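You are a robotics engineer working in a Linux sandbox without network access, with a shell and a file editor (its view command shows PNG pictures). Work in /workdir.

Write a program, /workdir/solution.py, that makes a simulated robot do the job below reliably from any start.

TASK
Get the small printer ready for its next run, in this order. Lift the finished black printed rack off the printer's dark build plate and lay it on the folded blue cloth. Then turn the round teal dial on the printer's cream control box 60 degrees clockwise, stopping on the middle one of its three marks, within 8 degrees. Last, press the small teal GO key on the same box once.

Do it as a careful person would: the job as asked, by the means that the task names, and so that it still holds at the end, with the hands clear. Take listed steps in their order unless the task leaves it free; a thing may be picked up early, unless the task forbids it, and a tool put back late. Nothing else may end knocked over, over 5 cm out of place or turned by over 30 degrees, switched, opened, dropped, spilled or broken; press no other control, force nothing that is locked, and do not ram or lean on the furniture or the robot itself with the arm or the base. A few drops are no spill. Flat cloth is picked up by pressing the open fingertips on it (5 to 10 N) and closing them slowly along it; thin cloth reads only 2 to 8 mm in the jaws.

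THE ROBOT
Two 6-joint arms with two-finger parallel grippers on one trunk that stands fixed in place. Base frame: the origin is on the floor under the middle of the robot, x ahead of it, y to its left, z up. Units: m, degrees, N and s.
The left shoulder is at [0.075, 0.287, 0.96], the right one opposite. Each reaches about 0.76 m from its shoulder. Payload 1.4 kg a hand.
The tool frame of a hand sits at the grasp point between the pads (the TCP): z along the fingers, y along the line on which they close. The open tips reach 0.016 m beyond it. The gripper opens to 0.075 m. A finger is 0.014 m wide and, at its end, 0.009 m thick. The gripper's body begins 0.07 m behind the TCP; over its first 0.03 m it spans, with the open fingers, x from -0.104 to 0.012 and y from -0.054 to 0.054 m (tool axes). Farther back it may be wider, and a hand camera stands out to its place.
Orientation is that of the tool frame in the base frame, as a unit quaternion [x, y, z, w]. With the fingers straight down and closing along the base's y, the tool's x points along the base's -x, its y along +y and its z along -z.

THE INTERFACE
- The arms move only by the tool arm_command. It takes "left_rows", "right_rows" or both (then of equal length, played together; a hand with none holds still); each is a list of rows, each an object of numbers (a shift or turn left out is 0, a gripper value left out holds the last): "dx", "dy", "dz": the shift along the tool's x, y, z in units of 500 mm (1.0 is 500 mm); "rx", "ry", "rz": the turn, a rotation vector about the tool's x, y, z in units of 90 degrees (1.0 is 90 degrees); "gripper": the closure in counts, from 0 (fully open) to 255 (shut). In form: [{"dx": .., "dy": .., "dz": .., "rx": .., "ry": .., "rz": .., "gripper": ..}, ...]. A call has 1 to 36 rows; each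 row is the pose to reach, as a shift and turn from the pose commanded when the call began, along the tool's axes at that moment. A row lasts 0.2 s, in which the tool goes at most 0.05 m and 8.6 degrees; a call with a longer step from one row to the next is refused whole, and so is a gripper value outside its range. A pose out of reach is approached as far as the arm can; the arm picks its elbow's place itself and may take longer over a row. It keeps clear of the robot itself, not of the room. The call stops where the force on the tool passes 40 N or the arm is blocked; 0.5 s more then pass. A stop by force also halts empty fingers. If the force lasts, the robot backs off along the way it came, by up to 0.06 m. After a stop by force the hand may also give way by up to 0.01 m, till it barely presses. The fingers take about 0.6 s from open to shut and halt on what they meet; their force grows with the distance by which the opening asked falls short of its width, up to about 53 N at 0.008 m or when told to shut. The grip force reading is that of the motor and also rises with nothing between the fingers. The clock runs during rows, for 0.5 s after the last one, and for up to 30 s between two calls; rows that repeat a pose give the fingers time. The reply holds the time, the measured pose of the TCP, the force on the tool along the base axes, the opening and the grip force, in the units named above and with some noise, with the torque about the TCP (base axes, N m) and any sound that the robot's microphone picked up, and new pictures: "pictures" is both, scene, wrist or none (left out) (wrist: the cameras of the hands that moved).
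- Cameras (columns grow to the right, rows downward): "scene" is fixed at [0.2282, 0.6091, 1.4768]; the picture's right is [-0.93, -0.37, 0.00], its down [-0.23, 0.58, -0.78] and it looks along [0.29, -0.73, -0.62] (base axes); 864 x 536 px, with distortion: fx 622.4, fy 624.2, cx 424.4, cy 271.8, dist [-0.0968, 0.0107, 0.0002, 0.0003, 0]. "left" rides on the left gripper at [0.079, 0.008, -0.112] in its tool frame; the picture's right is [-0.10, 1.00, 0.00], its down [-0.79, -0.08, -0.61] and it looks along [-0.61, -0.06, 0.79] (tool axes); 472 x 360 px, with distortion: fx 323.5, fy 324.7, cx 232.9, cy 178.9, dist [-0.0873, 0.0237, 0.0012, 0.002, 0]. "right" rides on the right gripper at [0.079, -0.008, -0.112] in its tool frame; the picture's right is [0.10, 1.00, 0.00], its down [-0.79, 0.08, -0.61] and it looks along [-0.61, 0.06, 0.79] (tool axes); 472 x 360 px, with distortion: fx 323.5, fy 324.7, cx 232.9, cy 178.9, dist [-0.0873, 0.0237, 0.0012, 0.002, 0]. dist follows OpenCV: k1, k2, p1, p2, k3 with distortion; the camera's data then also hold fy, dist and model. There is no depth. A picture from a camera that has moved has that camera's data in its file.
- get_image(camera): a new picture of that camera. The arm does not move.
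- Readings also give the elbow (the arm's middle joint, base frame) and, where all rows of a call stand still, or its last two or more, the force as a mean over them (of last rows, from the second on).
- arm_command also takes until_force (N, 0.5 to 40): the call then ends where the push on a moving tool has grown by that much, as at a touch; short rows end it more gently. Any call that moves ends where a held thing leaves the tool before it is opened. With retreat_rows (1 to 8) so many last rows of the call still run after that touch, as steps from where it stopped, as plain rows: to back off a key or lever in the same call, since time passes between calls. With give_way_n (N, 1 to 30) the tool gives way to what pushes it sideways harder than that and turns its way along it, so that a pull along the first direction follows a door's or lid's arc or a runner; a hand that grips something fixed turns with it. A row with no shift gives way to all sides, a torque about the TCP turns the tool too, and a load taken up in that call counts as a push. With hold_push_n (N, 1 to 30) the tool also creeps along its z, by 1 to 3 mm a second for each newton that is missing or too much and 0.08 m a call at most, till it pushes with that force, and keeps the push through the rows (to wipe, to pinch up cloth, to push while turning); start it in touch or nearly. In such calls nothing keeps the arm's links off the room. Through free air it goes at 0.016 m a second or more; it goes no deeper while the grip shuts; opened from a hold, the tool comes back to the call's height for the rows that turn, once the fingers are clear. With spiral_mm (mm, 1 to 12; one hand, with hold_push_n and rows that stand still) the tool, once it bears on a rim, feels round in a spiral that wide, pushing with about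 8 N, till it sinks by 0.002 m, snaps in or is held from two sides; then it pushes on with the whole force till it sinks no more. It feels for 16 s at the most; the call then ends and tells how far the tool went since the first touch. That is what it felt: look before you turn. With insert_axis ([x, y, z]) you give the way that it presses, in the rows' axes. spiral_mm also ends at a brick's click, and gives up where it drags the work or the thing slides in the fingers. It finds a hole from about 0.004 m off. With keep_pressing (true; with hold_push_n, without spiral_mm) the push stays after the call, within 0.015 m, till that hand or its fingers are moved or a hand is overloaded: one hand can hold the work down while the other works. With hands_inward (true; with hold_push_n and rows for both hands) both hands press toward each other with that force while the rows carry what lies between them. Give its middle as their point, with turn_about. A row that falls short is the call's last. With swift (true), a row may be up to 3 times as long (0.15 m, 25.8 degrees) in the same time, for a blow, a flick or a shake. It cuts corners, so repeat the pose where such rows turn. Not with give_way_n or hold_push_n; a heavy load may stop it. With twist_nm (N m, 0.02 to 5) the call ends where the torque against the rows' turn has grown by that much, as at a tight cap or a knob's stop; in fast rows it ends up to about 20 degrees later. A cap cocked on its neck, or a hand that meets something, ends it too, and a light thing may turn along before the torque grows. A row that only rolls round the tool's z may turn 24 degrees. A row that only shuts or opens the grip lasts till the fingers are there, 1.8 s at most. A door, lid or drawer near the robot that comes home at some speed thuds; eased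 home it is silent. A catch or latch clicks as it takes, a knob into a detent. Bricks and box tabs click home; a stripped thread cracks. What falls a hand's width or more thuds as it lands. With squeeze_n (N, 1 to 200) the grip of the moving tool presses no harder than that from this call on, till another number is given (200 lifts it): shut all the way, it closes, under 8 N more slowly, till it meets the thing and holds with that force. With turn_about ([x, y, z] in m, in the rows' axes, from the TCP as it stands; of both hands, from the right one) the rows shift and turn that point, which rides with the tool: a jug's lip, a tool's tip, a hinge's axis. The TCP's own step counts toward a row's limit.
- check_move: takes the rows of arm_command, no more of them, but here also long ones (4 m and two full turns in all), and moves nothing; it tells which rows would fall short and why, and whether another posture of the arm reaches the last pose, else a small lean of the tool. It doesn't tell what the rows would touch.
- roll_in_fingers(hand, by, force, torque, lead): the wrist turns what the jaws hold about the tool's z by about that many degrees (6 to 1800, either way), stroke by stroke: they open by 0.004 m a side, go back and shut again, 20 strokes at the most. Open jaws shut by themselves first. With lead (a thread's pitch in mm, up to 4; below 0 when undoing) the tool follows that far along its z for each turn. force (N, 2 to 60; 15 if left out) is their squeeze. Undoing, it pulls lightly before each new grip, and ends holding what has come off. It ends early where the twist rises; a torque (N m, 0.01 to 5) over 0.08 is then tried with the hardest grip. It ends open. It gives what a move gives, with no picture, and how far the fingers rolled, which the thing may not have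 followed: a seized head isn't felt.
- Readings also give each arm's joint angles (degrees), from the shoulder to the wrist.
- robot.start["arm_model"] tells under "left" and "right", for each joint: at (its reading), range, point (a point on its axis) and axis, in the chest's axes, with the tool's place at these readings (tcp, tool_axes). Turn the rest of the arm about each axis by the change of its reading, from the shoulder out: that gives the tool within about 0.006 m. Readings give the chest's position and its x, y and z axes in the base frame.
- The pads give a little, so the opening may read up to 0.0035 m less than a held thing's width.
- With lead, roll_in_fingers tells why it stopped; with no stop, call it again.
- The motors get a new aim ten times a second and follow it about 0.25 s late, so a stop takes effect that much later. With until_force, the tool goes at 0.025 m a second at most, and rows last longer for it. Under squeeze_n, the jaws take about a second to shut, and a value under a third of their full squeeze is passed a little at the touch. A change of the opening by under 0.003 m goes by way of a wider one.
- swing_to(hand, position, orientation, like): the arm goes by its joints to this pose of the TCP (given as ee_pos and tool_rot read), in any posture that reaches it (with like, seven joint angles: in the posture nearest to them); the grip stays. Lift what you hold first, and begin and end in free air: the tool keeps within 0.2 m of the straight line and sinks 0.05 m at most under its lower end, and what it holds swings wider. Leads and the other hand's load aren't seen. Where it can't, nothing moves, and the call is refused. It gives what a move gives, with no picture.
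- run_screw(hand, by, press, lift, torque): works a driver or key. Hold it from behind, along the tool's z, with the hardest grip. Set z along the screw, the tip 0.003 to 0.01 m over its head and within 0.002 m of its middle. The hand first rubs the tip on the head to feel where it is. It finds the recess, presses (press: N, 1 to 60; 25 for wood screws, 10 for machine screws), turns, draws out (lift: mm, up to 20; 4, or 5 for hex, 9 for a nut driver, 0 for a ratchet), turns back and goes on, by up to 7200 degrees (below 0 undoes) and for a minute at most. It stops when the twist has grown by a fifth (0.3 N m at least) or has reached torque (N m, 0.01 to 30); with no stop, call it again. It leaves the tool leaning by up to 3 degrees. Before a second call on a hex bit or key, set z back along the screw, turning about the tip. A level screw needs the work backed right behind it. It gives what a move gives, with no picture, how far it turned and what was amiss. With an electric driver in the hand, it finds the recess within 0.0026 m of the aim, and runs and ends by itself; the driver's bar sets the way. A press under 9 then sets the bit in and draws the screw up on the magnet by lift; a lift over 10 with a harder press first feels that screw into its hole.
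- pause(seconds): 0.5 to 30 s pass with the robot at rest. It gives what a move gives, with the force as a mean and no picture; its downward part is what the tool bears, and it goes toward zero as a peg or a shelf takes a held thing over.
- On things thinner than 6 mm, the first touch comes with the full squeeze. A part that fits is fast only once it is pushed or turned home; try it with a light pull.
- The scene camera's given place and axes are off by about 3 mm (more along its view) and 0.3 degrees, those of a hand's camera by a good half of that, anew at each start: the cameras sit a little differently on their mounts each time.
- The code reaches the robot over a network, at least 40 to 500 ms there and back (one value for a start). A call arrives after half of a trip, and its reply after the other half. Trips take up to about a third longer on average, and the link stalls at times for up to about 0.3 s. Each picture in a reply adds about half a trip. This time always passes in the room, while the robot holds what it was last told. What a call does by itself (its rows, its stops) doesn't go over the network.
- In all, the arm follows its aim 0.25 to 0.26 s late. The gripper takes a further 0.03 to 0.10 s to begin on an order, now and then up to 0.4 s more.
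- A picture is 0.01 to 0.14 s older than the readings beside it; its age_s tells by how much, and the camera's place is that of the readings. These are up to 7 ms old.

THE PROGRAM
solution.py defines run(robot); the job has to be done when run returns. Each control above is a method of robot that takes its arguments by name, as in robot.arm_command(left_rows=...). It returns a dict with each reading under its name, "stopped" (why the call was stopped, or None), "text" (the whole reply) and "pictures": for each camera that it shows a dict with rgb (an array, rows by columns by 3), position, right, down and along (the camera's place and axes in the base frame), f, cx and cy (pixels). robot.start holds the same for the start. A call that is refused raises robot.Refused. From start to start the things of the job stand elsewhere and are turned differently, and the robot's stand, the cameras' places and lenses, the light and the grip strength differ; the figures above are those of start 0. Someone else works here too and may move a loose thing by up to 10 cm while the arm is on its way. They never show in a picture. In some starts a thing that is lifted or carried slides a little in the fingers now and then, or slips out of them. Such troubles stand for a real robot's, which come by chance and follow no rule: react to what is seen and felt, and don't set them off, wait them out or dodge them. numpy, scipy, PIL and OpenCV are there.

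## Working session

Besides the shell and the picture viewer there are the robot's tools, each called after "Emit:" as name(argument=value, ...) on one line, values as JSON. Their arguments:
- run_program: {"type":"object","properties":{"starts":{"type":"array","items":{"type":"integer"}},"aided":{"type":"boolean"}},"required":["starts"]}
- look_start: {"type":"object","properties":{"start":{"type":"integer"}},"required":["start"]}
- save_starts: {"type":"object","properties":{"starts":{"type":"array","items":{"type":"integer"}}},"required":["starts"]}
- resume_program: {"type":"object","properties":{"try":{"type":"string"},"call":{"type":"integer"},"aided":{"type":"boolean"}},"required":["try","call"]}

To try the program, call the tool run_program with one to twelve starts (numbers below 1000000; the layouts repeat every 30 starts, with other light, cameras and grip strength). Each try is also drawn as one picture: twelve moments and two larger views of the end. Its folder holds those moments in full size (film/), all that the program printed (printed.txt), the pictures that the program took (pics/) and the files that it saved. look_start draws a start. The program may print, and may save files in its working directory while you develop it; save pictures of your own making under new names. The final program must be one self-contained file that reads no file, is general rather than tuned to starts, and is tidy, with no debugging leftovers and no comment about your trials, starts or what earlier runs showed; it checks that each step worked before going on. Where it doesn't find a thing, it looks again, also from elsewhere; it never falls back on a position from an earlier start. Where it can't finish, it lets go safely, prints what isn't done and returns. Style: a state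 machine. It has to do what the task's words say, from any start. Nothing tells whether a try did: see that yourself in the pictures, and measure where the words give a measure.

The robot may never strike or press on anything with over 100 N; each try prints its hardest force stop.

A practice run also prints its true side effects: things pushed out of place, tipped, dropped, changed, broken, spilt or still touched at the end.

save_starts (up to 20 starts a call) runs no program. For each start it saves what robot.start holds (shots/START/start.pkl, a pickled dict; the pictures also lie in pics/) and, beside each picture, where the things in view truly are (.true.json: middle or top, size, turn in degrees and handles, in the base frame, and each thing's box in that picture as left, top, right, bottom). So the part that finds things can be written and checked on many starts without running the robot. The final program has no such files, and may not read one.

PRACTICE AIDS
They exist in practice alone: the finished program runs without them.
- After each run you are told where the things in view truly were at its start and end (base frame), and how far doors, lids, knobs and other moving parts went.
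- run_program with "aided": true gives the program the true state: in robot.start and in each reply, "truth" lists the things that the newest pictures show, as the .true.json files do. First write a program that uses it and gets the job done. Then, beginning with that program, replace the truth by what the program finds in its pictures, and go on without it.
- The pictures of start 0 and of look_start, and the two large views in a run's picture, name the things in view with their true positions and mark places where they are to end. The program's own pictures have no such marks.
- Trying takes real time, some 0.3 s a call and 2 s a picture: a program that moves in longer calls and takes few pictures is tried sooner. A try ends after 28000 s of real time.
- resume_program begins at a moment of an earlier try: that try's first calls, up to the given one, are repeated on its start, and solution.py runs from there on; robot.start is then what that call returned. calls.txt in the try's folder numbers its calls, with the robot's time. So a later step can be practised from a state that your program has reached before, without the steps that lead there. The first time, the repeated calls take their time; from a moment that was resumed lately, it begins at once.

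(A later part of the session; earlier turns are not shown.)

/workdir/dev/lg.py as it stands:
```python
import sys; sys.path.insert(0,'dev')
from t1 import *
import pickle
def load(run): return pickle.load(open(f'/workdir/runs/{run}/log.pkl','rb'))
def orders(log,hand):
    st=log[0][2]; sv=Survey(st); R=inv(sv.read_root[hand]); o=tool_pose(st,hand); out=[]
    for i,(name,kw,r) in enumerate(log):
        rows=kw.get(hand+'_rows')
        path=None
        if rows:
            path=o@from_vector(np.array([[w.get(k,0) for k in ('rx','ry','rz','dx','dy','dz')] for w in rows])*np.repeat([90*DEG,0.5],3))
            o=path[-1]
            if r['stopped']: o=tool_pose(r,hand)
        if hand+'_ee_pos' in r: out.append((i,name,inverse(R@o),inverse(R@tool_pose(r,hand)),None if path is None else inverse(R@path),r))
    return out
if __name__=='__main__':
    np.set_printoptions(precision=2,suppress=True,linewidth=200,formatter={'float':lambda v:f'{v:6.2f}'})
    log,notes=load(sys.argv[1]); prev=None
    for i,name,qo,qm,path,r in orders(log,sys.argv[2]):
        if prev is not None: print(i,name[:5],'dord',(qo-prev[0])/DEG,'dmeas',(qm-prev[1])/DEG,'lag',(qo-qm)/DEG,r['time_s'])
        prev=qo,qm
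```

```bash
cd /workdir && cat dev/src/40_vision* dev/src/45_things*
```

```text
# ---------------------------------------------------------------- pictures

class View:
    """A picture together with its camera's pose in the printer's frame."""

    def __init__(self, picture, place):
        self.place = place
        self.rgb = np.asarray(picture["rgb"], np.float32)
        self.white = np.percentile(self.rgb[::4, ::4].mean(-1), 95)
        self.focal = np.array([picture["f"], picture.get("fy", picture["f"])])
        self.centre = np.array([picture["cx"], picture["cy"]])
        self.dist = np.asarray(picture.get("dist", np.zeros(5)), float)
        self.free = np.ones(self.rgb.shape[:2], np.float32)     # 0 where the robot hides the room
        self.free[:3], self.free[-3:], self.free[:, :3], self.free[:, -3:] = 0, 0, 0, 0
        self._edges = {}

    def edges(self, blur):
        if blur not in self._edges:
            self._edges[blur] = edge_field(self.rgb, self.free, blur)
        return self._edges[blur]

    def pixels(self, local):
        """Pixels of points given in the camera's frame."""
        flat = local[..., :2] / np.maximum(local[..., 2:], 1e-3)
        x, y = np.clip(flat[..., 0], -3, 3), np.clip(flat[..., 1], -3, 3)
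        k1, k2, p1, p2, k3 = self.dist
        r2 = np.minimum(x * x + y * y, 1.5)
        gain = 1 + r2 * (k1 + r2 * (k2 + r2 * k3))
        bent = np.stack([x * gain + 2 * p1 * x * y + p2 * (r2 + 2 * x * x),
                         y * gain + p1 * (r2 + 2 * y * y) + 2 * p2 * x * y], -1)
        return bent * self.focal + self.centre

    def project(self, points, place=None):
        return self.pixels(apply(inv(self.place if place is None else place), points))

    def ray(self, pixel):
        matrix = np.array([[self.focal[0], 0, self.centre[0]], [0, self.focal[1], self.centre[1]], [0, 0, 1]])
        flat = cv2.undistortPoints(np.array([[pixel]], float), matrix, self.dist).ravel()
        return self.place[:3, :3] @ unit(np.r_[flat, 1])

    def hide_solid(self, local, rim=3):
        """Mask a convex solid given in the camera's frame."""
        hull = cv2.convexHull(np.int32(self.pixels(local)))
        cv2.fillConvexPoly(self.free, hull, 0)
        cv2.polylines(self.free, [hull], True, 0, 2 * rim)

    def hide_balls(self, centres, radii):
        for local, radius in zip(apply(inv(self.place), centres), radii):
            if local[2] > radius:
                self.hide_solid(local + level(circle(radius, 12), 0))

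    def sample(self, image, pixels):
        where = [pixels[..., 1], pixels[..., 0]]
        if image.ndim == 2:
            return map_coordinates(image, where, order=1)
        return np.stack([map_coordinates(image[..., c], where, order=1) for c in range(image.shape[2])], -1)

    def plan(self, surface, bounds, step):
        """A surface seen square on (rows along its x, columns along its y), and where it is well in sight."""
        xs, ys = np.arange(bounds[0], bounds[1], step), np.arange(bounds[2], bounds[3], step)
        points = apply(surface, level(np.transpose(grid(xs, ys)), 0)).reshape(len(xs), len(ys), 3)
        pixels = np.float32(self.project(points))
        rgb, free = (cv2.remap(image, pixels, None, cv2.INTER_LINEAR) for image in (self.rgb, self.free))
        return rgb, (free > 0.99) & (unit(self.place[:3, 3] - points) @ surface[:3, 2] > 0.25)


def tealness(rgb):
    red, green, blue = np.moveaxis(rgb + 5, -1, 0)
    return ((green - red) / (green + red) > 0.14) & (abs(green - blue) / (green + blue) < 0.13) & (green > 35)


def blueness(rgb):
    red, green, blue = np.moveaxis(rgb + 5, -1, 0)
    return (blue > 1.45 * red) & (blue > 1.28 * green) & (blue > 35)


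# ---------------------------------------------------------------- the control panel

def _panel_probes():
    """Spots on the panel that should look cream, dark and teal."""
    cream = [(x, y) for x in (-0.025, 0.040) for y in (-0.056, -0.04, -0.02, 0.0, 0.02, 0.036)]
    cream += [(0.004, -0.048), (-0.008, -0.029), (-0.008, 0.029), (0.004, -0.03), (0.031, -0.05)]
    dark = [(x, y) for x in (0.050, 0.074) for y in (-0.052, -0.032, -0.012, 0.008, 0.028)]
    teal = np.vstack([level(circle(0.009, 6), DIAL_TOP), [GO_KEY + 0.0045 * Y * s for s in (-1, 1)]])
    return [apply(PANEL, spots) for spots in (level(np.array(cream), -0.001), level(np.array(dark), -0.001), teal)]


PANEL_PROBES = _panel_probes()
DIAL_MIDDLE = apply(PANEL, (0, 0, 0.7 * DIAL_TOP))


def panel_likeness(view, places):
    """How much the picture looks like the panel (0 to 1) from each of these camera poses."""
    cream, dark, teal = (view.sample(view.rgb, view.project(spots, places)) for spots in PANEL_PROBES)
    seen = [view.sample(view.free, view.project(spots, places)) for spots in PANEL_PROBES]
    white = np.maximum(np.median(cream[..., 0], -1, keepdims=True), 60)
    fits = [(cream[..., 0] > 0.72 * white) & (cream[..., 2] < 1.2 * cream[..., 0]),
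            dark[..., 0] < 0.68 * white, tealness(teal)]
    return np.prod([((fit * s).sum(-1) + 0.5) / (s.sum(-1) + 1 + 0.2 * (1 - s).sum(-1))
                    for fit, s in zip(fits, seen)], 0) ** 0.5


def teal_spots(view):
    """Rays toward teal blobs, with the distance at which each would be as large as the dial."""
    mask = (tealness(cv2.blur(view.rgb, (2, 2))) & (view.free > 0)).astype(np.uint8)
    _, _, stats, centres = cv2.connectedComponentsWithStats(cv2.morphologyEx(mask, cv2.MORPH_CLOSE, np.ones((5, 5))))
    return [(view.ray(centre - 0.5), view.focal[0] * DIAL_RADIUS / np.sqrt(area / np.pi))
            for centre, area in zip(centres[1:], stats[1:, cv2.CC_STAT_AREA]) if area >= 30]


def search_panel(view):
    """Camera poses from which the picture may show the panel, the likeliest first.

    Only the height and the slope of view.place are relied on, and those loosely.
    """
    found = []
    for ray, size_distance in teal_spots(view):
        distance = (DIAL_MIDDLE[2] - view.place[2, 3]) / min(ray[2], -0.05)
        if 0.5 < size_distance / distance < 2.2:
            scale, yaw = grid(np.array([0.88, 0.94, 1, 1.06, 1.13]), np.arange(0, 360, 4) * DEG)
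            places = shift(DIAL_MIDDLE) @ yawed(yaw) @ pose(view.place[:3, :3], -np.outer(scale * distance, ray))
            likeness = panel_likeness(view, places) - 0.3 * abs(scale - 1)
            found.append((likeness.max(), places[likeness >= likeness.max() - 1e-6]))
    return [places[len(places) // 2] for score, places in sorted(found, key=lambda f: -f[0])[:3] if score > 0.5]


def aim_at_panel(view):
    """Camera poses near view.place that are turned so as to put the dial on a teal blob."""
    wanted = DIAL_MIDDLE - view.place[:3, 3]
    places = []
    for ray, size_distance in teal_spots(view):
        axis = np.cross(ray, unit(wanted))
        if np.linalg.norm(axis) < 14 * DEG and 0.6 < size_distance / np.linalg.norm(wanted) < 2:
            rolls = turn(np.outer(np.arange(-8, 9, 2) * DEG, unit(wanted)))
            options = shift(view.place[:3, 3]) @ rolls @ turn(axis) @ pose(view.place[:3, :3])
            likeness = panel_likeness(view, options)
            best = options[likeness >= likeness.max() - 1e-6]
            places.append((likeness.max(), best[len(best) // 2]))
    return [place for score, place in sorted(places, key=lambda p: -p[0])[:2] if score > 0.4]


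def _outline(view, place, solid):
    """Points on the outline of a convex solid as the camera sees it, with outward normals."""
    corners = view.project(solid, place)
    hull = cv2.convexHull(corners.astype(np.float32), returnPoints=False).ravel()
    trim = 1.5 if len(solid) <= 8 else 0
    points, normals = [], []
    for i, j in zip(hull, np.roll(hull, -1)):
        side = corners[j] - corners[i]
        length = np.hypot(*side)
        if length > 2 * trim + 1:
            normal = np.array([side[1], -side[0]]) / length
            count = int(np.clip((length - 2 * trim) / 3, 1, 30))
            for t in (trim + (np.arange(count) + 0.5) / count * (length - 2 * trim)) / length:
                points.append(solid[i] + t * (solid[j] - solid[i]))
                normals.append(normal * np.sign(normal @ (corners[i] - corners[hull].mean(0))))
    return np.reshape(points, (-1, 3)), np.reshape(normals, (-1, 2))


def _panel_edges(view, place, reach):
    """Outline points of the panel's parts and the dark-to-cream edges found next to them."""
    points, normals = map(np.vstack, zip(*(_outline(view, place, part) for part in PANEL_PARTS)))
    pixels = view.project(points, place)
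    steps = np.arange(-reach - 2, reach + 2.1, 0.5)
    line = pixels[:, None] + normals[:, None] * steps[:, None]
    aside = normals[:, None, ::-1] * (-1, 1)
    profile = sum(view.sample(view.rgb[..., 0], line + k * aside) for k in (-1, 0, 1)) / 3
    rise, rows = profile[:, 4:] - profile[:, :-4], np.arange(len(points))
    peak = rise[:, 2:-2].argmax(1) + 2
    weights = np.maximum(np.stack([rise[rows, peak + k] for k in range(-2, 3)], 1) - rise[rows, peak, None] / 2, 0)
    offsets = steps[peak + 2] + weights @ np.arange(-1, 1.1, 0.5) / (weights.sum(1) + 1e-9)
    found = pixels + normals * offsets[:, None]
    good = (rise[rows, peak] > 0.13 * profile.max(1) + 5) & (view.sample(view.free, found) > 0.99)
    return points[good], normals[good], found[good], len(points)


def fit_panel(view, place):
    """Refine a camera pose on the panel's edges.

    Returns the pose and the information matrix of its error (a small motion in the printer's
    frame about the dial), or None where the picture does not bear the fit out.
    """
    centred, size = shift(DIAL_MIDDLE), view.focal[0] / np.linalg.norm(place[:3, 3] - DIAL_MIDDLE)
    hold = np.array([1 / 0.06] * 3 + [1 / 0.01] * 3 + [3])
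    for reach in np.maximum(np.array([0.007, 0.005, 0.003, 0.0015, 0.001]) * size, 2):
        points, normals, found, wanted = _panel_edges(view, place, reach)
        if len(points) < 25:
            return None

        def misses(v):
            moved = centred @ from_vector(v) @ inv(centred) @ place
            return np.r_[((view.project(points, moved) - found) * normals).sum(1) + v[6], v * hold]

        fit = least_squares(misses, np.zeros(7), loss="cauchy", f_scale=reach / 6, x_scale=1 / hold, max_nfev=25)
        place = centred @ from_vector(fit.x) @ inv(centred) @ place
    close = abs(fit.fun[:-7]) < 0.6
    if close.sum() < max(25, 0.4 * wanted) or close.mean() < 0.7 or panel_likeness(view, place) < 0.6:
        return None
    slopes = np.vstack([fit.jac[:-7][close] / 0.25, np.diag(hold)])
    return place, np.linalg.inv(np.linalg.inv(slopes.T @ slopes)[:6, :6])


def pointer_angle(view):
    """Angle of the dial's white pointer about the panel's z, or None where it is not clearly seen."""
    spots = np.transpose(grid(*[np.linspace(-0.014, 0.014, 113)] * 2))
    spots = spots[np.linalg.norm(spots, axis=1) < 0.014]
    pixels = view.project(apply(PANEL, level(spots, POINTER_TOP)))
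    red = view.sample(view.rgb[..., 0], pixels)
    glow = red - np.median(red)
    if view.sample(view.free, pixels).min() < 0.99 or glow.max() < 0.4 * np.median(red):
        return None
    weights, spots = np.maximum(glow - 0.4 * glow.max(), 0), spots @ (1, 1j)
    middle = np.average(spots, weights=weights)
    skew = wrap(np.angle(weights @ (spots - middle) ** 2) / 2 - np.angle(middle), np.pi)
    clear = abs(skew) < 5 * DEG and abs(middle) > 0.007 and abs(np.angle(middle)) < 70 * DEG
    return np.angle(middle) + skew / 2 if clear else None


def display_text(view):
    """The display's lettering as a pattern that can be compared with another, or None where it is hidden."""
    rgb, shown = view.plan(PANEL, (0.050, 0.074, -0.054, 0.030), 0.0005)
    letters = cv2.GaussianBlur(rgb[..., 1], (0, 0), 1.5) - cv2.GaussianBlur(rgb[..., 1], (0, 0), 5)
    return unit(letters.ravel()) if shown.all() and letters.std() > 4 else None


# ---------------------------------------------------------------- the rack and the cloth

def edge_field(rgb, free, blur):
    """Edges of brightness and colour as (cos, sin) of twice their normal's angle, whatever their contrast."""
    logs = np.log(rgb + 10)
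    field = 0
    for channel in (logs.mean(-1), 2 * (logs[..., 2] - logs[..., 0])):
        down, right = np.gradient(cv2.GaussianBlur(channel, (0, 0), blur) * blur)
        field = field + (right + 1j * down) ** 2
    field = field / np.sqrt((abs(field) + 1e-9) * (cv2.GaussianBlur(abs(field), (0, 0), 2.5 * blur) + 0.02 ** 2))
    inside = cv2.erode(np.float32(free > 0.99), np.ones((5, 5)))
    return np.float32(np.dstack([field.real, field.imag]) * inside[..., None])


def _along(starts, ends, spacing=0.003):
    """Points spread over straight edges, each with its stretch of the edge as a vector."""
    points, stretches = [], []
    for start, end in zip(starts, ends):
        count = int(np.ceil(np.linalg.norm(end - start) / spacing))
        points += [start + (end - start) * (k + 0.5) / count for k in range(count)]
        stretches += [(end - start) / count] * count
    return np.array(points), np.array(stretches)


_TOPS = np.vstack(RACK_FACES), np.vstack([np.roll(face, -1, 0) for face in RACK_FACES])
_FEET = [corners * (1, 1, 0) for corners in _TOPS]
RACK_TOP_EDGES = _along(*_TOPS, 0.001)
RACK_EDGES = _along(np.vstack([_TOPS[0], _FEET[0], _FEET[0]]), np.vstack([_TOPS[1], _FEET[1], _TOPS[0]]))
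RACK_SPOTS = np.vstack([level(np.transpose(grid(np.linspace(-0.072, 0.062, 9), (-0.022, -0.012, -0.002))), 0.0155)]
                       + [tooth.mean(0) for tooth in RACK_FACES[1:]])
# How far a search turns and shifts the rack, for each metre of its reach.
FLAT_MOVES, FREE_MOVES = np.array([0, 0, 12, 1, 1, 0]), np.array([20, 12, 12, 1, 1, 1])


def _hidden_by_rack(points, eye):
    """Which of these points the rack hides from the eye (all in the rack's frame)."""
    hidden = np.zeros(len(points), bool)
    for face in RACK_FACES:
        normals = np.vstack([unit(np.cross(np.roll(face, -1, 0) - face, Z)), Z, -Z])
        limits = np.r_[(normals[:-2] * face).sum(1), face[0, 2], 0] - 0.0003
        rate = (eye - points) @ normals.T + 1e-12
        crossing = (limits - points @ normals.T) / rate
        hidden |= np.where(rate < 0, crossing, 0).max(1).clip(0) < np.where(rate > 0, crossing, 1).min(1)
    return hidden


def _hidden_by_box(points, eye):
    """Which of these points the control box hides from the eye."""
    sight_lines = points[:, None] + unit(eye - points)[:, None] * np.arange(0.01, 0.1, 0.012)[:, None]
    return box_gaps(sight_lines, [CONTROL_BOX]).min(1) < -0.002


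def apart(rack, other):
    """How far the rack's corners lie from where they are in another pose."""
    return np.linalg.norm(apply(rack, RACK_BOX) - apply(other, RACK_BOX), axis=1).max()


def distinct(racks, most):
    """The first few of these poses that differ from one another."""
    kept = []
    for rack in racks:
        if len(kept) < most and all(apart(rack, other) > 0.015 for other in kept):
            kept.append(rack)
    return kept


def rack_match(view, rack, moves, blur):
    """How well the picture's edges bear out the rack after each of some small moves, and the share in sight."""
    eye = view.place[:3, 3]
    shown = ~_hidden_by_rack(RACK_EDGES[0], apply(inv(rack), eye)) & ~_hidden_by_box(apply(rack, RACK_EDGES[0]), eye)
    points, stretches = RACK_EDGES[0][shown], RACK_EDGES[1][shown]
    pixels = view.project(apply(rack, points))
    runs = (view.project(apply(rack, points + stretches)) - pixels) @ (1, 1j)
    normals = -runs ** 2 / (abs(runs) + 1e-9) / (abs(runs).sum() + 1e-9)
    field = view.sample(view.edges(blur), view.project(apply(rack @ moves, points)))
    return field[..., 0] @ normals.real + field[..., 1] @ normals.imag, view.sample(view.free, pixels) @ abs(normals)


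def rack_brightness(view, rack):
    """Brightness of the place where the rack would be, as a share of the picture's white."""
    pixels = view.project(apply(rack, RACK_SPOTS))
    greys = view.sample(view.rgb, pixels).mean(-1)[view.sample(view.free, pixels) > 0.99]
    return np.percentile(greys, 75) / view.white if len(greys) > 5 else 1


def refine_rack(views, rack, reach=0.004, flat=True):
    """Move a rack, on its surface or freely, to fit the pictures; returns its pose and how well it fits (0 to 1)."""
    random = np.random.default_rng(0)
    freedom = FLAT_MOVES if flat else FREE_MOVES
    for size in np.geomspace(reach, 0.0004, 6 if flat else 14):
        moves = from_vector(np.vstack([np.zeros(6), random.normal(size=(120 if flat else 250, 6)) * freedom * size]))
        scales = [view.focal[0] / np.linalg.norm(view.place[:3, 3] - rack[:3, 3]) for view in views]
        fits = [rack_match(view, rack, moves, max(1, round(0.5 * size * scale))) for view, scale in zip(views, scales)]
        total = sum(fit for fit, _ in fits)
        rack = rack @ moves[total.argmax()]
    blackness = np.clip(1.7 - 2 * min(rack_brightness(view, rack) for view in views), 0.5, 1)
    return rack, blackness * total.max() / max(sum(share for _, share in fits), 0.6)


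def search_rack(views, surface, bounds, upturned=False, step=0.002):
    """Poses in which the rack may lie on a surface, the likeliest first."""
    margin = 0.092
    area = np.add(bounds, (-margin, margin, -margin, margin))
    field = sum(edge_field(*view.plan(surface @ shift(0.017 * Z), area, step / 2), 2.0)[::2, ::2] for view in views)
    lying = shift(RACK_HEIGHT * Z) @ turn(np.pi * X) if upturned else pose()
    size = round(margin / step)
    found = []
    for yaw in np.arange(0, 360, 3) * DEG:
        rack = yawed(yaw) @ lying
        cells = np.int32(np.round(apply(rack, RACK_TOP_EDGES[0]) / step)) + size
        normals = -unit(RACK_TOP_EDGES[1] @ rack[:2, :3].T) @ (1j, 1)
        pattern = np.zeros((2 * size + 1, 2 * size + 1, 2), np.float32)
        np.add.at(pattern, (cells[:, 0], cells[:, 1]), -np.c_[(normals ** 2).real, (normals ** 2).imag])
        scores = cv2.matchTemplate(field, pattern, cv2.TM_CCORR)
        row, column = np.unravel_index(scores.argmax(), scores.shape)
        found.append((scores.max(), surface @ shift((bounds[0] + row * step, bounds[2] + column * step, 0)) @ rack))
    return distinct([rack for _, rack in sorted(found, key=lambda f: -f[0])], 4)


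def search_leaning_rack(views, step=0.004):
    """Poses in which a fallen rack may lean on something: where it fills what looks dark from all sides."""
    low, high = np.array([(-0.16, -0.18, 0.74), (0.26, 0.42, 0.92)])
    axes = [np.arange(a, b, step) for a, b in zip(low, high)]
    cells = np.transpose(grid(*axes))
    dark, sightings = box_gaps(cells, FURNITURE) > -0.003, np.zeros(len(cells))
    for view in views:
        pixels = view.project(cells[dark])
        shown = (view.sample(view.free, pixels) > 0.99) & ~_hidden_by_box(cells[dark], view.place[:3, 3])
        sightings[dark] += shown
        dark[dark] = ~shown | (view.sample(view.rgb.max(-1), pixels) < 0.4 * view.white)
    filled = gaussian_filter(np.reshape(dark * np.where(sightings > 1, 1, 0.3), [len(a) for a in axes]), 1)
    core = level(np.transpose(grid(np.linspace(-0.075, 0.07, 7), (-0.024, 0, 0.022))), 0.009)
    shell = np.vstack([core[::2] + 0.02 * Z, core[::2] - 0.02 * Z, core[::3] - 0.018 * Y, core[2::3] + 0.02 * Y,
                       core[:3] - 0.02 * X, core[-3:] + 0.022 * X])

    def fit(racks):
        inside, around = (map_coordinates(filled, np.moveaxis((apply(racks, spots) - low) / step, -1, 0), order=0).mean(-1)
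                          for spots in (core, shell))
        return inside - 0.7 * around

    random = np.random.default_rng(0)
    middles = cells[dark & (sightings > 1) & (cells[:, 1] > PLATE[3] - 0.01)]
    if not len(middles):
        return []
    racks = pose(Rotation.from_quat(random.normal(size=(200000, 4))).as_matrix(), random.choice(middles, 200000))
    racks = racks[racks[:, 2, 2] > 0.1]
    for size, count in zip(np.geomspace(0.012, 0.002, 10), np.geomspace(1500, 150, 10).astype(int)):
        racks = racks[np.argsort(-fit(racks))[:count]]
        moves = from_vector(np.vstack([np.zeros(6), random.normal(size=(30, 6)) * FREE_MOVES * size]))
        racks = racks @ moves[fit(racks[:, None] @ moves).argmax(1)]
    return [rack @ yawed(half) for rack in distinct(racks[np.argsort(-fit(racks))], 5) for half in (0, np.pi)]


def cloth_evidence(views):
    """Seen from above over CLOTH_AREA: 1 where a picture shows blue, a little below 0 where all show something else."""
    blue = shown = False
    for view in views:
        rgb, seen = view.plan(shift((CLOTH_Z - 0.006) * Z), CLOTH_AREA, CLOTH_STEP)
        blue, shown = blue | (blueness(rgb) & seen), shown | seen
    return np.float32(np.where(blue, 1, -0.2 * shown))


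def cloth_match(evidence, cloth):
    """The mean evidence within a pose of the cloth: about the share of it that shows as blue."""
    spots = apply(cloth, level(np.transpose(grid(*[np.linspace(-0.49, 0.49, 50) * CLOTH_SIDE] * 2)), 0))
    return map_coordinates(evidence, (spots[:, :2] - CLOTH_AREA[::2]).T / CLOTH_STEP, order=1).mean()


def search_cloth(evidence):
    """The likeliest pose of the cloth."""
    size = round(0.75 * CLOTH_SIDE / CLOTH_STEP)
    offsets = level(np.transpose(grid(*[np.arange(-size, size + 1) * CLOTH_STEP] * 2)), 0)
    found = []
    for yaw in np.arange(0, 90, 3) * DEG:
        square = np.float32(abs(apply(yawed(-yaw), offsets)).max(1) < CLOTH_SIDE / 2).reshape(2 * size + 1, -1)
        scores = cv2.filter2D(evidence, -1, square / square.sum(), borderType=cv2.BORDER_CONSTANT)
        cell = np.array(np.unravel_index(scores.argmax(), scores.shape))
        found.append((scores.max(), shift(np.r_[CLOTH_AREA[::2] + cell * CLOTH_STEP, CLOTH_Z]) @ yawed(yaw)))
    return max(found, key=lambda f: f[0])[1]
```

```bash
cd /workdir && cat dev/src/50_survey* dev/src/60_arm*
```

```text
# ---------------------------------------------------------------- calibration

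def picture_pose(picture):
    axes = np.transpose([picture["right"], picture["down"], picture["along"]])
    return pose(Rotation.from_matrix(axes).as_matrix(), picture["position"])


def tool_pose(reply, hand):
    return pose(Rotation.from_quat(reply[hand + "_tool_rot"]).as_matrix(), reply[hand + "_ee_pos"])


class Survey:
    """Where the printer stands and how the cameras and arms differ from their readings.

    One least-squares fit explains all pictures of the panel. Its unknowns: the printer's pose, the
    scene camera's mount and, for each arm, joint offsets, its root's mount and its camera's mount.
    """
    PRINTER, SCENE = slice(0, 6), slice(6, 12)
    ARM = {"left": 12, "right": 30}
    ARM_SPREAD = np.r_[np.array([1, 1, 1.5, 2.5, 2, 2.5]) * DEG, np.array([0.6, 0.6, 0.05]) * DEG, [0.007] * 3,
                       [0.2 * DEG] * 3, [0.0015] * 3]
    SPREAD = np.r_[1e-4, 1e-4, 1, 0.3, 0.3, 0.01, [0.3 * DEG] * 3, 0.003, 0.003, 0.005, ARM_SPREAD, ARM_SPREAD]
    UNEXPLAINED = np.diag(np.r_[[0.12 * DEG] * 3, [0.0005] * 3] ** 2)

    def __init__(self, start):
        chest = pose(np.transpose(start["chest axes"]), start["chest position"])
        self.read_root, self.read_mount = {}, {}
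        for hand in HANDS:
            axis, shoulder = start["arm_model"][hand]["point"][:2]
            self.read_root[hand] = shift(apply(chest, (axis[0], axis[1], shoulder[2])))
            self.read_mount[hand] = inv(tool_pose(start, hand)) @ picture_pose(start["pictures"][hand])
        self.rough = pose()             # the printer in the base frame, before the fit
        self.values = np.zeros(len(self.SPREAD))
        self.sightings = []

    def base(self, values=None):
        """The base frame, seen from the printer's."""
        return inv(self.rough @ from_vector((self.values if values is None else values)[..., self.PRINTER]))

    def arm(self, hand, values=None):
        """An arm's root in the printer's frame, its joint offsets and its camera in the tool frame."""
        own = (self.values if values is None else values)[..., self.ARM[hand]:self.ARM[hand] + 18]
        root = self.base(values) @ self.read_root[hand] @ from_vector(own[..., 6:12])
        return root, own[..., :6], self.read_mount[hand] @ from_vector(own[..., 12:])

    def tool(self, hand, reading, values=None):
        """True tool pose in the printer's frame, from the pose that the motors read."""
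        root, offsets, _ = self.arm(hand, values)
        local = inv(self.read_root[hand]) @ reading
        q = inverse(local)
        return root @ forward(q + offsets) @ inv(forward(q)) @ local

    def camera(self, name, reading, values=None):
        """True camera pose in the printer's frame, from the pose given with its picture."""
        if name == "scene":
            mount = from_vector((self.values if values is None else values)[..., self.SCENE])
            return self.base(values) @ reading @ mount
        return self.tool(name, reading @ inv(self.read_mount[name]), values) @ self.arm(name, values)[2]

    def add(self, name, reading, place, information):
        """Take in one sighting of the panel and fit everything anew."""
        if not self.sightings:
            whole = reading @ inv(place)
            dial = apply(whole, DIAL_MIDDLE)
            self.rough = shift((dial[0], dial[1], 0)) @ yawed(yaw_of(whole))
        weight = np.linalg.cholesky(np.linalg.inv(np.linalg.inv(information) + self.UNEXPLAINED))
        self.sightings.append((name, reading, place, weight))
        nudges = np.vstack([np.zeros(len(self.SPREAD)), np.diag(self.SPREAD) * 1e-4])
        for _ in range(4):
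            rows = [(self.values + nudges) / self.SPREAD]
            for sighting in self.sightings:
                miss = self._miss(self.values + nudges, *sighting)
                rows.append(miss / np.sqrt(1 + miss[0] @ miss[0] / 30))
            rows = np.hstack(rows)
            self.values = self.values - np.linalg.lstsq((rows[1:] - rows[0]).T / 1e-4, rows[0], rcond=None)[0] * self.SPREAD

    def _miss(self, values, name, reading, place, weight):
        centred = shift(DIAL_MIDDLE)
        return to_vector(inv(centred) @ self.camera(name, reading, values) @ inv(place) @ centred) @ weight

    def count(self, name):
        return sum(sighting[0] == name for sighting in self.sightings)


# ---------------------------------------------------------------- moving

class Arm:
    """One arm: where it is, where it has room, and its motions. Poses are true ones, in the printer's frame."""
    ROW_SHIFT, ROW_TURN = 0.04, 7 * DEG
    MOST_TRIM = np.r_[[4 * DEG] * 3, 0.018, 0.018, 0.022]
    CLOSE = np.r_[[1.2 * DEG] * 3, 0.0012, 0.0012, 0.003]
    BEARING = 0.014         # an order this far below the tool is more than the joints' friction explains

    def __init__(self, cell, hand):
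        self.cell, self.hand = cell, hand
        self.order = tool_pose(cell.reply, hand)    # the commanded pose, as the motors would read it
        self.trim = np.zeros(6)                     # what the order adds to the aim, as the soft joints lag
        self.load = None                            # the held rack, in the tool's frame

    # Where it is.

    def joints(self, reply=None):
        reading = tool_pose(reply or self.cell.reply, self.hand)
        return inverse(inv(self.cell.survey.read_root[self.hand]) @ reading) + self.cell.survey.arm(self.hand)[1]

    def tool(self):
        return self.cell.survey.tool(self.hand, tool_pose(self.cell.reply, self.hand))

    def opening(self, reply=None):
        return (reply or self.cell.reply)[self.hand + "_opening"]

    def balls(self, reply=None):
        return arm_balls(self.cell.survey.arm(self.hand)[0], self.joints(reply), self.opening(reply))

    # Where it has room.

    def solve(self, tools):
        """Joint values for these tool poses, and how far each is from the joints' limits."""
        root, offsets, _ = self.cell.survey.arm(self.hand)
        q = inverse(inv(root) @ tools)
        return q, np.where(q[..., 2] > 0, joint_room(q - offsets), -1)

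    def place_of(self, q):
        return self.cell.survey.arm(self.hand)[0] @ forward(q)

    def clearance(self, q, opening=None, tips=True, partner=True):
        """Distance of the arm and its load from the room and from the other arm."""
        centres, radii = arm_balls(self.cell.survey.arm(self.hand)[0], q, self.opening() if opening is None else opening)
        if not tips:
            centres, radii = centres[..., FINGERTIP_BALLS:, :], radii[FINGERTIP_BALLS:]
        elif self.load is not None:
            centres = np.concatenate([centres, apply(self.place_of(q) @ self.load, RACK_BALLS)], -2)
            radii = np.r_[radii, np.full(len(RACK_BALLS), RACK_HEIGHT / 2)]
        gaps = box_gaps(centres, self.cell.obstacles(loose=tips))
        if partner:
            for centre, radius in zip(*self.cell.partner(self).balls()):
                gaps = np.minimum(gaps, np.linalg.norm(centres - centre, axis=-1) - radius - 0.02)
        return (gaps - radii).min(-1)

    def _route(self, start, goal, vias, joints_of, room):
        """Joint values along a free way of up to three straight legs, or None.

        The legs are straight in some coordinates that joints_of turns into joint values. Close to its
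        ends, the way needs no more room than there is at them.
        """
        ends = joints_of(np.array([start, goal]))
        end_gaps = self.clearance(ends)

        def passable(starts, stops):
            q = joints_of(np.linspace(starts, stops, 25, axis=-2))
            wanted = (end_gaps - 0.003 + 0.05 * np.linalg.norm(q[..., None, :] - ends, axis=-1)).min(-1)
            inside = joint_room(q) > min(joint_room(ends).min(), 5 * DEG) - DEG
            return (inside & (self.clearance(q) >= np.minimum(wanted, room))).all(-1)

        def way(*corners):
            return joints_of(np.vstack([np.linspace(a, b, 60) for a, b in zip(corners, corners[1:])]))

        if passable(start, goal):
            return way(start, goal)
        vias = vias[joint_room(joints_of(vias)) > 6 * DEG]
        vias = vias[self.clearance(joints_of(vias)) > room]
        vias = vias[np.argsort(np.linalg.norm(joints_of(vias)[:, None] - ends, axis=-1).sum(1))]
        firsts, lasts = [], []
        for batch in np.array_split(vias, len(vias) // 20 + 1) if len(vias) else []:
            out, back = passable(start, batch), passable(batch, goal)
            if (out & back).any():
                return way(start, batch[out & back][0], goal)
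            firsts, lasts = firsts + list(batch[out]), lasts + list(batch[back])
        for first in firsts[:10] if lasts else []:
            free = passable(first, np.array(lasts[:20]))
            if free.any():
                return way(start, first, lasts[free.argmax()], goal)
        return None

    def route(self, goal, room):
        """A free way to these joint values, or None."""
        start, random = self.joints(), np.random.default_rng(0)
        vias = start + (goal - start) * random.random((600, 1))
        vias = vias + random.normal(size=(600, 6)) * random.uniform(5, 45, (600, 1)) * DEG
        return self._route(start, goal, vias, lambda q: q, room)

    def level_route(self, target, room, behind_box):
        """A free way to a tool pose on which the load stays level and over the desk, or None."""
        here, there, random = self.tool() @ self.load, target @ self.load, np.random.default_rng(0)
        start = np.r_[here[:3, 3], yaw_of(here)]
        goal = np.r_[there[:3, 3], start[3] + wrap(yaw_of(there) - start[3])]
        vias = start + (goal - start) * random.random((300, 1)) + random.normal(size=(300, 4)) * (0.04, 0.04, 0.03, 0.3)
        if behind_box:
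            vias[:, :3] = np.repeat(PASSAGE, len(vias) // 2, 0)

        def joints_of(v):
            q = self.solve(shift(v[..., :3]) @ yawed(v[..., 3]) @ inv(self.load))[0]
            over_box = (v[..., 0] < PASSAGE[0, 0] - 0.002) & (v[..., 1] > PASSAGE[0, 1]) & (v[..., 1] < PASSAGE[1, 1])
            return np.where(behind_box & over_box[..., None], np.nan, q)

        return self._route(start, goal, vias[vias[:, 0] > DESK_EDGE_X + 0.07], joints_of, room)

    # Its motions.

    def _order_for(self, tools):
        root, offsets, _ = self.cell.survey.arm(self.hand)
        local = inv(root) @ tools
        q = inverse(local)
        return self.cell.survey.read_root[self.hand] @ forward(q - offsets) @ inv(forward(q)) @ local

    def _trimmed(self, orders):
        return pose(turn(self.trim[:3])[:3, :3] @ orders[..., :3, :3], orders[..., :3, 3] + self.trim[3:])

    def send(self, orders, grip=None):
        """One call through these commanded poses; a stop raises Trouble."""
        steps = to_vector(inv(self.order) @ orders) / np.repeat([90 * DEG, 0.5], 3)
        rows = [dict(zip(("rx", "ry", "rz", "dx", "dy", "dz"), map(float, step))) for step in steps]
        if grip is not None:
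            rows = [dict(row, gripper=grip) for row in rows]
        reply = self.cell.take(self.cell.robot.arm_command(**{self.hand + "_rows": rows}))
        self.order = orders[-1]
        if reply["stopped"]:
            self.order, self.trim = tool_pose(reply, self.hand), np.zeros(6)
            raise Trouble(f"the {self.hand} arm was stopped: {reply['stopped']}")

    def follow(self, tools, pace=1.0):
        """Pass through closely spaced tool poses, starting and stopping softly."""
        orders = self._trimmed(self._order_for(tools))
        lead = to_vector(inv(orders[0]) @ self.order)
        orders = orders @ from_vector(np.linspace(1, 0, len(orders))[:, None] * lead)
        steps = to_vector(inv(orders[:-1]) @ orders[1:])
        cost = np.maximum(np.linalg.norm(steps[:, :3], axis=1) / self.ROW_TURN,
                          np.linalg.norm(steps[:, 3:], axis=1) / self.ROW_SHIFT)
        spent = np.r_[0, np.cumsum(cost + 1e-9)] / pace
        speeds = np.ones(int(spent[-1]) + 3)
        speeds[[1, -2]], speeds[[0, -1]] = 0.7, 0.3
        marks = np.interp(np.cumsum(speeds) / speeds.sum() * spent[-1], spent, np.arange(len(orders)))
        index = np.minimum(marks.astype(int), len(steps) - 1)
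        rows = orders[index] @ from_vector(steps[index] * (marks - index)[:, None])
        for part in np.array_split(rows, len(rows) // 25 + 1):
            self.send(part)

    def travel(self, goal, room=0.035):
        """Go to these joint values by a free way; a load is carried slowly."""
        for wanted in (room, room / 2):
            way = self.route(goal, wanted)
            if way is not None:
                self.trim = np.zeros(6)
                return self.follow(self.place_of(way), 1.0 if self.load is None else 0.5)
        raise Trouble(f"the {self.hand} arm has no free way")

    def carry(self, target):
        """Bring the load to a tool pose: level and behind the control box, as far as that can be done."""
        for room, behind_box in ((0.012, True), (0.025, False)):
            way = self.level_route(target, room, behind_box)
            if way is not None:
                self.trim = np.zeros(6)
                return self.follow(self.place_of(way), 0.5)
        self.travel(self.solve(target)[0], 0.025)

    def glide(self, target, pace=0.4):
        """Go straight to a tool pose."""
        self.follow(between(self.tool(), target, np.linspace(0, 1, 30)), pace)

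    def miss(self, target):
        """The turn and the shift, along the base's axes, that still lead to a tool pose."""
        wanted, reading = self._order_for(target), tool_pose(self.cell.reply, self.hand)
        return np.r_[to_vector(wanted @ inv(reading))[:3], wanted[:3, 3] - reading[:3, 3]]

    def bearing(self):
        """How far the order lies below the tool: a measure of how hard it bears on something."""
        return tool_pose(self.cell.reply, self.hand)[2, 3] - self.order[2, 3]

    def settle(self, target):
        """In free air: add to the order until the tool is at the target."""
        for _ in range(6):
            miss = self.miss(target)
            if (abs(miss) < self.CLOSE).all():
                break
            self.trim = np.clip(self.trim + miss, -self.MOST_TRIM, self.MOST_TRIM)
            self.send(between(self.order, self._trimmed(self._order_for(target)), np.array([0.5, 1])))

    def land(self, target):
        """Sink to the target or onto what is in the way, bearing on it lightly. Returns the height that is left."""
        self.glide(above(target, 0.003), pace=0.2)
        for _ in range(5):
            height, bearing = -self.miss(target)[5], self.bearing()
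            if height < 0.001 or bearing > self.BEARING:
                break
            step = min(height + 0.002, self.BEARING + 0.003 - bearing)
            self.trim[5] -= step
            self.send(above(self.order, -step * np.array([0.5, 1])))
        return -self.miss(target)[5]

    def relax(self):
        """Stop bearing on what is held or touched, so that the hand does not spring when it lets go."""
        self.trim = np.zeros(6)
        self.send(between(self.order, tool_pose(self.cell.reply, self.hand), np.array([0.5, 1])))

    def grip(self, opening):
        self.send(np.array([self.order] * 2), round(255 * (1 - opening / FULL_OPENING)))


class Cell:
    """The robot, its newest readings and what is known of the room."""

    def __init__(self, robot):
        self.robot, self.reply = robot, robot.start
        self.survey = Survey(robot.start)
        self.arms = {hand: Arm(self, hand) for hand in HANDS}
        self.rack = self.cloth = None       # their poses, while they are known to lie somewhere
        self.clicks = 0                     # heard so far

    def take(self, reply):
        self.reply = reply
        self.clicks += str(reply.get("heard")).count("click")
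        return reply

    def wait(self):
        self.take(self.robot.pause(seconds=0.5))

    def partner(self, arm):
        return next(other for other in self.arms.values() if other is not arm)

    def obstacles(self, loose=True):
        base = self.survey.base()
        boxes = [(base, low, high) for low, high in TRUNK] + (FURNITURE if self.survey.sightings else UNSEEN_ROOM)
        if self.cloth is not None:
            boxes.append((self.cloth, (-CLOTH_SIDE / 2, -CLOTH_SIDE / 2, -0.02), (CLOTH_SIDE / 2, CLOTH_SIDE / 2, 0)))
        if loose and self.rack is not None:
            boxes.append((self.rack, RACK_BOX.min(0), RACK_BOX.max(0)))
        return boxes

    def shoot(self, *cameras):
        """New pictures with the arms at rest, each as (camera, picture, readings)."""
        self.wait()
        return [(name, self.robot.get_image(camera=name)["pictures"][name], self.reply) for name in cameras]

    def view(self, shot):
        name, picture, reply = shot
        view = View(picture, self.survey.camera(name, picture_pose(picture)))
        for hand, arm in self.arms.items():
            if hand == name:
                for solid in hand_solids(arm.opening(reply)):
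                    view.hide_solid(apply(inv(self.survey.arm(hand)[2]), solid))
            else:
                centres, radii = arm.balls(reply)
                view.hide_balls(centres, radii + 0.008)
        return view

    def sight_panel(self, shot):
        """Look for the panel in a picture and take it into the survey. Returns the view, placed by the panel, or None."""
        view = self.view(shot)
        for place in aim_at_panel(view) + [view.place] if self.survey.sightings else search_panel(view):
            fit = fit_panel(view, place)
            if fit:
                self.survey.add(shot[0], picture_pose(shot[1]), *fit)
                view.place = fit[0]
                return view
        return None

    def viewpoints(self, arm, target, near, far, lowest=40 * DEG, room=0.04):
        """Joint values at which the hand's camera has a clear look at the target, above its fingers."""
        random, count = np.random.default_rng(len(self.survey.sightings)), 6000
        down = np.arcsin(random.uniform(np.sin(lowest), 1, count))
        axes = yawed(random.uniform(0, 2 * np.pi, count)) @ turn(np.outer(down + np.pi / 2, Y))
        eyes = target - axes[:, :3, 2] * random.uniform(near, far, (count, 1))
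        cameras = shift(eyes) @ axes @ yawed(random.uniform(0, 2 * np.pi, count)) @ turn(-14 * DEG * X)
        q, joints_room = arm.solve(cameras @ inv(self.survey.arm(arm.hand)[2]))
        q, eyes = q[joints_room > 7 * DEG], eyes[joints_room > 7 * DEG]
        sight_lines = eyes[:, None] + (target - eyes[:, None]) * np.linspace(0, 0.8, 9)[:, None]
        hidden = box_gaps(sight_lines, FURNITURE).min(1, initial=1) < 0.015 if self.survey.sightings else False
        return q[(arm.clearance(q) > room) & ~np.asarray(hidden)]
```

```bash
cd /workdir && cat dev/src/70_plans* dev/rec.py dev/ln.py
```

```text
# ---------------------------------------------------------------- choosing how to take hold

HOVER = 0.05            # every touch is made straight down from this far above
DIAL_OPENING = 0.050


def leaning(heading, pitch, spot):
    """Tool poses that lean about the closing line, with the fingertips on z = 0 and a spot of the tool over the origin."""
    tools = turn(np.outer(np.pi / 2 + pitch, Y))
    ahead = (tools[:, 0, :3] * spot).sum(1)
    height = TIP_REACH * np.sin(pitch) + TIP_HALF_WIDTH * abs(np.cos(pitch))
    return yawed(heading) @ shift(np.c_[-ahead, 0 * ahead, height]) @ tools


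def ease(arm, touches, opening, approach=HOVER * Z):
    """How well an arm gets to these touches and to where it approaches them from: 1 is at ease, 0 just barely."""
    q, room = arm.solve(np.stack([touches, shift(approach) @ touches]))
    score = np.minimum(room.min(0) / (12 * DEG), 1)
    gaps = arm.clearance(q[:, score > 0], opening, tips=False, partner=False)
    score[score > 0] = np.minimum(score[score > 0], (gaps.min(0, initial=1) - 0.004) / 0.014)
    return score


def plan_laying(arm, grips, cloth):
    """For each grip (the tool in the rack's frame): how well the rack can be laid on the cloth, and its pose there."""
    yaw, back = grid(np.arange(0, 360, 7.5) * DEG, (0, -0.015, 0.015))
    racks = cloth @ yawed(yaw) @ shift(np.outer(back, X))
    score = ease(arm, racks @ grips[:, None], RACK_WIDTH)
    score = np.where(score > 0, score + 0.5 - 20 * abs(back) + 0.05 * abs(np.sin(2 * yaw)), -1)
    return score.max(1), racks[score.argmax(1)]


def passes_box(arm, grips):
    """For each grip: whether the rack can be carried past behind the control box."""
    racks = shift(PASSAGE[:, None]) @ yawed(np.arange(0, 360, 15) * DEG)
    return ease(arm, racks @ grips[:, None, None], RACK_WIDTH, -0.01 * Z).min(1).max(1) > 0.6


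def rack_grips(skews):
    """Grips across the rack's width (the tool in the rack's frame), each with a merit.

    The arms reach the rack only with the hand leaning along it. A skewed grip takes it by one end
    and lets the closing fingers turn it straight.
    """
    side, skew, back, pitch = grid((0, np.pi), skews, np.arange(0, 0.081, 0.008), np.arange(15, 111, 3) * DEG)
    spots = yawed(side) @ shift(-np.outer(back, X)) @ yawed(skew)
    ahead, across, _ = np.moveaxis(apply(inv(spots), RACK_TOP_EDGES[0][::3]), -1, 0)
    tip = TIP_REACH * np.cos(pitch) + TIP_HALF_WIDTH * np.sin(pitch)
    heel = tip - 2 * TIP_HALF_WIDTH * np.sin(pitch) - RACK_HEIGHT / np.tan(np.minimum(pitch, 45 * DEG))

    def span(margin):
        inside = (ahead < tip[:, None] + margin) & (ahead > heel[:, None] - margin)
        return np.where(inside, across, 1).min(1), np.where(inside, across, -1).max(1)

    (low, high), (sure_low, sure_high) = span(0.004), span(-0.008)
    fits = (high - low < FULL_OPENING - 0.006) & (sure_high - sure_low > RACK_WIDTH - 0.007)
    grips = spots @ shift(np.outer((low + high) / 2, Y)) @ leaning(0 * side, pitch, np.zeros(3))
    merit = 0.1 * np.sin(pitch) - 0.3 * (back / 0.06) ** 2 - 60 * np.maximum(high - low - RACK_WIDTH, 0) - abs(skew)
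    return grips[fits], merit[fits]


def straightened(grip):
    """A grip as it is once the fingers have turned the rack straight and centred it."""
    skew = wrap(np.arctan2(-grip[0, 1], grip[1, 1]), np.pi)
    return pose(yawed(-skew)[:3, :3] @ grip[:3, :3], grip[:3, 3] * (1, 0, 1))


def plan_pick(arm, rack, cloth):
    """The best grip on the lying rack that also lets it be laid on the cloth, with a score (below 0: none)."""
    best = -1, None
    for skews in ([0], np.r_[-24:0:4, 4:25:4] * DEG):
        grips, merit = rack_grips(skews)
        score = ease(arm, rack @ grips, FULL_OPENING)
        tried = [k for k in np.argsort(-(score + merit)) if score[k] > 0][:150]
        if tried and best[0] < 2:
            held = np.array([straightened(grip) for grip in grips[tried]])
            laying = plan_laying(arm, held, cloth)[0]
            total = np.minimum(score[tried], laying - 0.55) + merit[tried] + 1.3 + 0.4 * passes_box(arm, held)
            total = np.where(laying > 0, total, -1)
            best = max(best, (total.max(), grips[tried][total.argmax()]), key=lambda plan: plan[0])
    return best


def on_dial(tools, angle):
    """Tool poses turned about the dial's axis."""
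    return PANEL @ yawed(angle) @ inv(PANEL) @ tools


def plan_dial(arm, stroke):
    """The best grip on the dial for turning it by that angle, with a score (below 0: none)."""
    heading, pitch = grid(np.arange(0, 360, 6) * DEG, np.arange(35, 116, 5) * DEG)
    grips = PANEL @ shift(-0.001 * Z) @ leaning(heading, pitch, 0.011 * Z)
    score = ease(arm, on_dial(grips, np.linspace(0, stroke, 4)[:, None]), DIAL_OPENING).min(0)
    off_keys = abs(np.sin(heading + stroke / 2))
    score = np.where(score > 0, score + np.sin(pitch) + 0.1 * off_keys, -1)
    return score.max(), grips[score.argmax()]


def plan_key(arm):
    """The best pose of the shut fingers on the GO key, with a score (below 0: none); leaning fingers skid."""
    heading, pitch = grid(np.arange(0, 360, 6) * DEG, np.arange(35, 116, 5) * DEG)
    lowest_edge = np.outer(np.clip(np.cos(pitch) / 0.25, -1, 1), TIP_HALF_WIDTH * X) + TIP_REACH * Z
    touches = PANEL @ shift(GO_KEY) @ leaning(heading, pitch, lowest_edge)
    score = ease(arm, touches, 0)
    score = np.where(score > 0, score + 6 * (np.sin(pitch) - 0.5) + 0.1 * abs(np.sin(heading)), -1)
    return score.max(), touches[score.argmax()]




# ---- dev recorder
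import pickle as _pickle, time as _time, traceback as _tb
_run = run
class _Rec:
    def __init__(s, robot):
        s.robot = robot; s.start = robot.start; s.Refused = robot.Refused; s.log = [("start", {}, robot.start)]
    def __getattr__(s, name):
        def call(**kw):
            r = getattr(s.robot, name)(**kw)
            s.log.append((name, kw, r))
            return r
        return call
NOTES = []
def note(tag, **kw):
    NOTES.append((tag, len(_REC.log), kw))
def run(robot):
    global _REC
    _REC = _Rec(robot)
    try:
        _run(_REC)
    except Exception:
        _tb.print_exc()
        print(_tb.format_exc())
    finally:
        _pickle.dump((_REC.log, NOTES), open("log.pkl", "wb"))
from lg import *
np.set_printoptions(precision=1,suppress=True,linewidth=220)
def P(T): return f'({T[0,3]*1000:.0f},{T[1,3]*1000:.0f},{T[2,3]*1000:.0f};{yaw_of(T)/DEG:.1f})'
def show(v):
    if isinstance(v,np.ndarray) and v.shape==(4,4): return P(v)
    if isinstance(v,(list,tuple)): return '['+' '.join(show(x) for x in v)+']'
    if isinstance(v,(float,np.floating)): return f'{v:.3f}'
    return str(v)
if __name__=='__main__':
  for run in sys.argv[1:]:
    log,notes=load(run); print('==',run)
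    for tag,i,kw in notes:
        r=next(l[2] for l in log[i-1::-1] if 'time_s' in l[2]); extra=''
        if 'touch' in kw:
            d=kw.pop('tool'); t=kw.pop('touch'); extra=f"off {(d-t)[:3,3]*1000} F {r['left_wrist_force']} {r['right_wrist_force']}"
        print(i,r['time_s'],tag,' '.join(f'{k}={show(v)}' for k,v in kw.items()),extra)
    for i,(n,kw,r) in enumerate(log):
        if r.get('stopped') or any(w in r.get('text','').lower() for w in ('sound','click','beep','heard','thud')) and i: print(i,n,r.get('stopped'),[l for l in r['text'].split('\n') if any(w in l.lower() for w in ('sound','click','beep','heard','thud'))])
```

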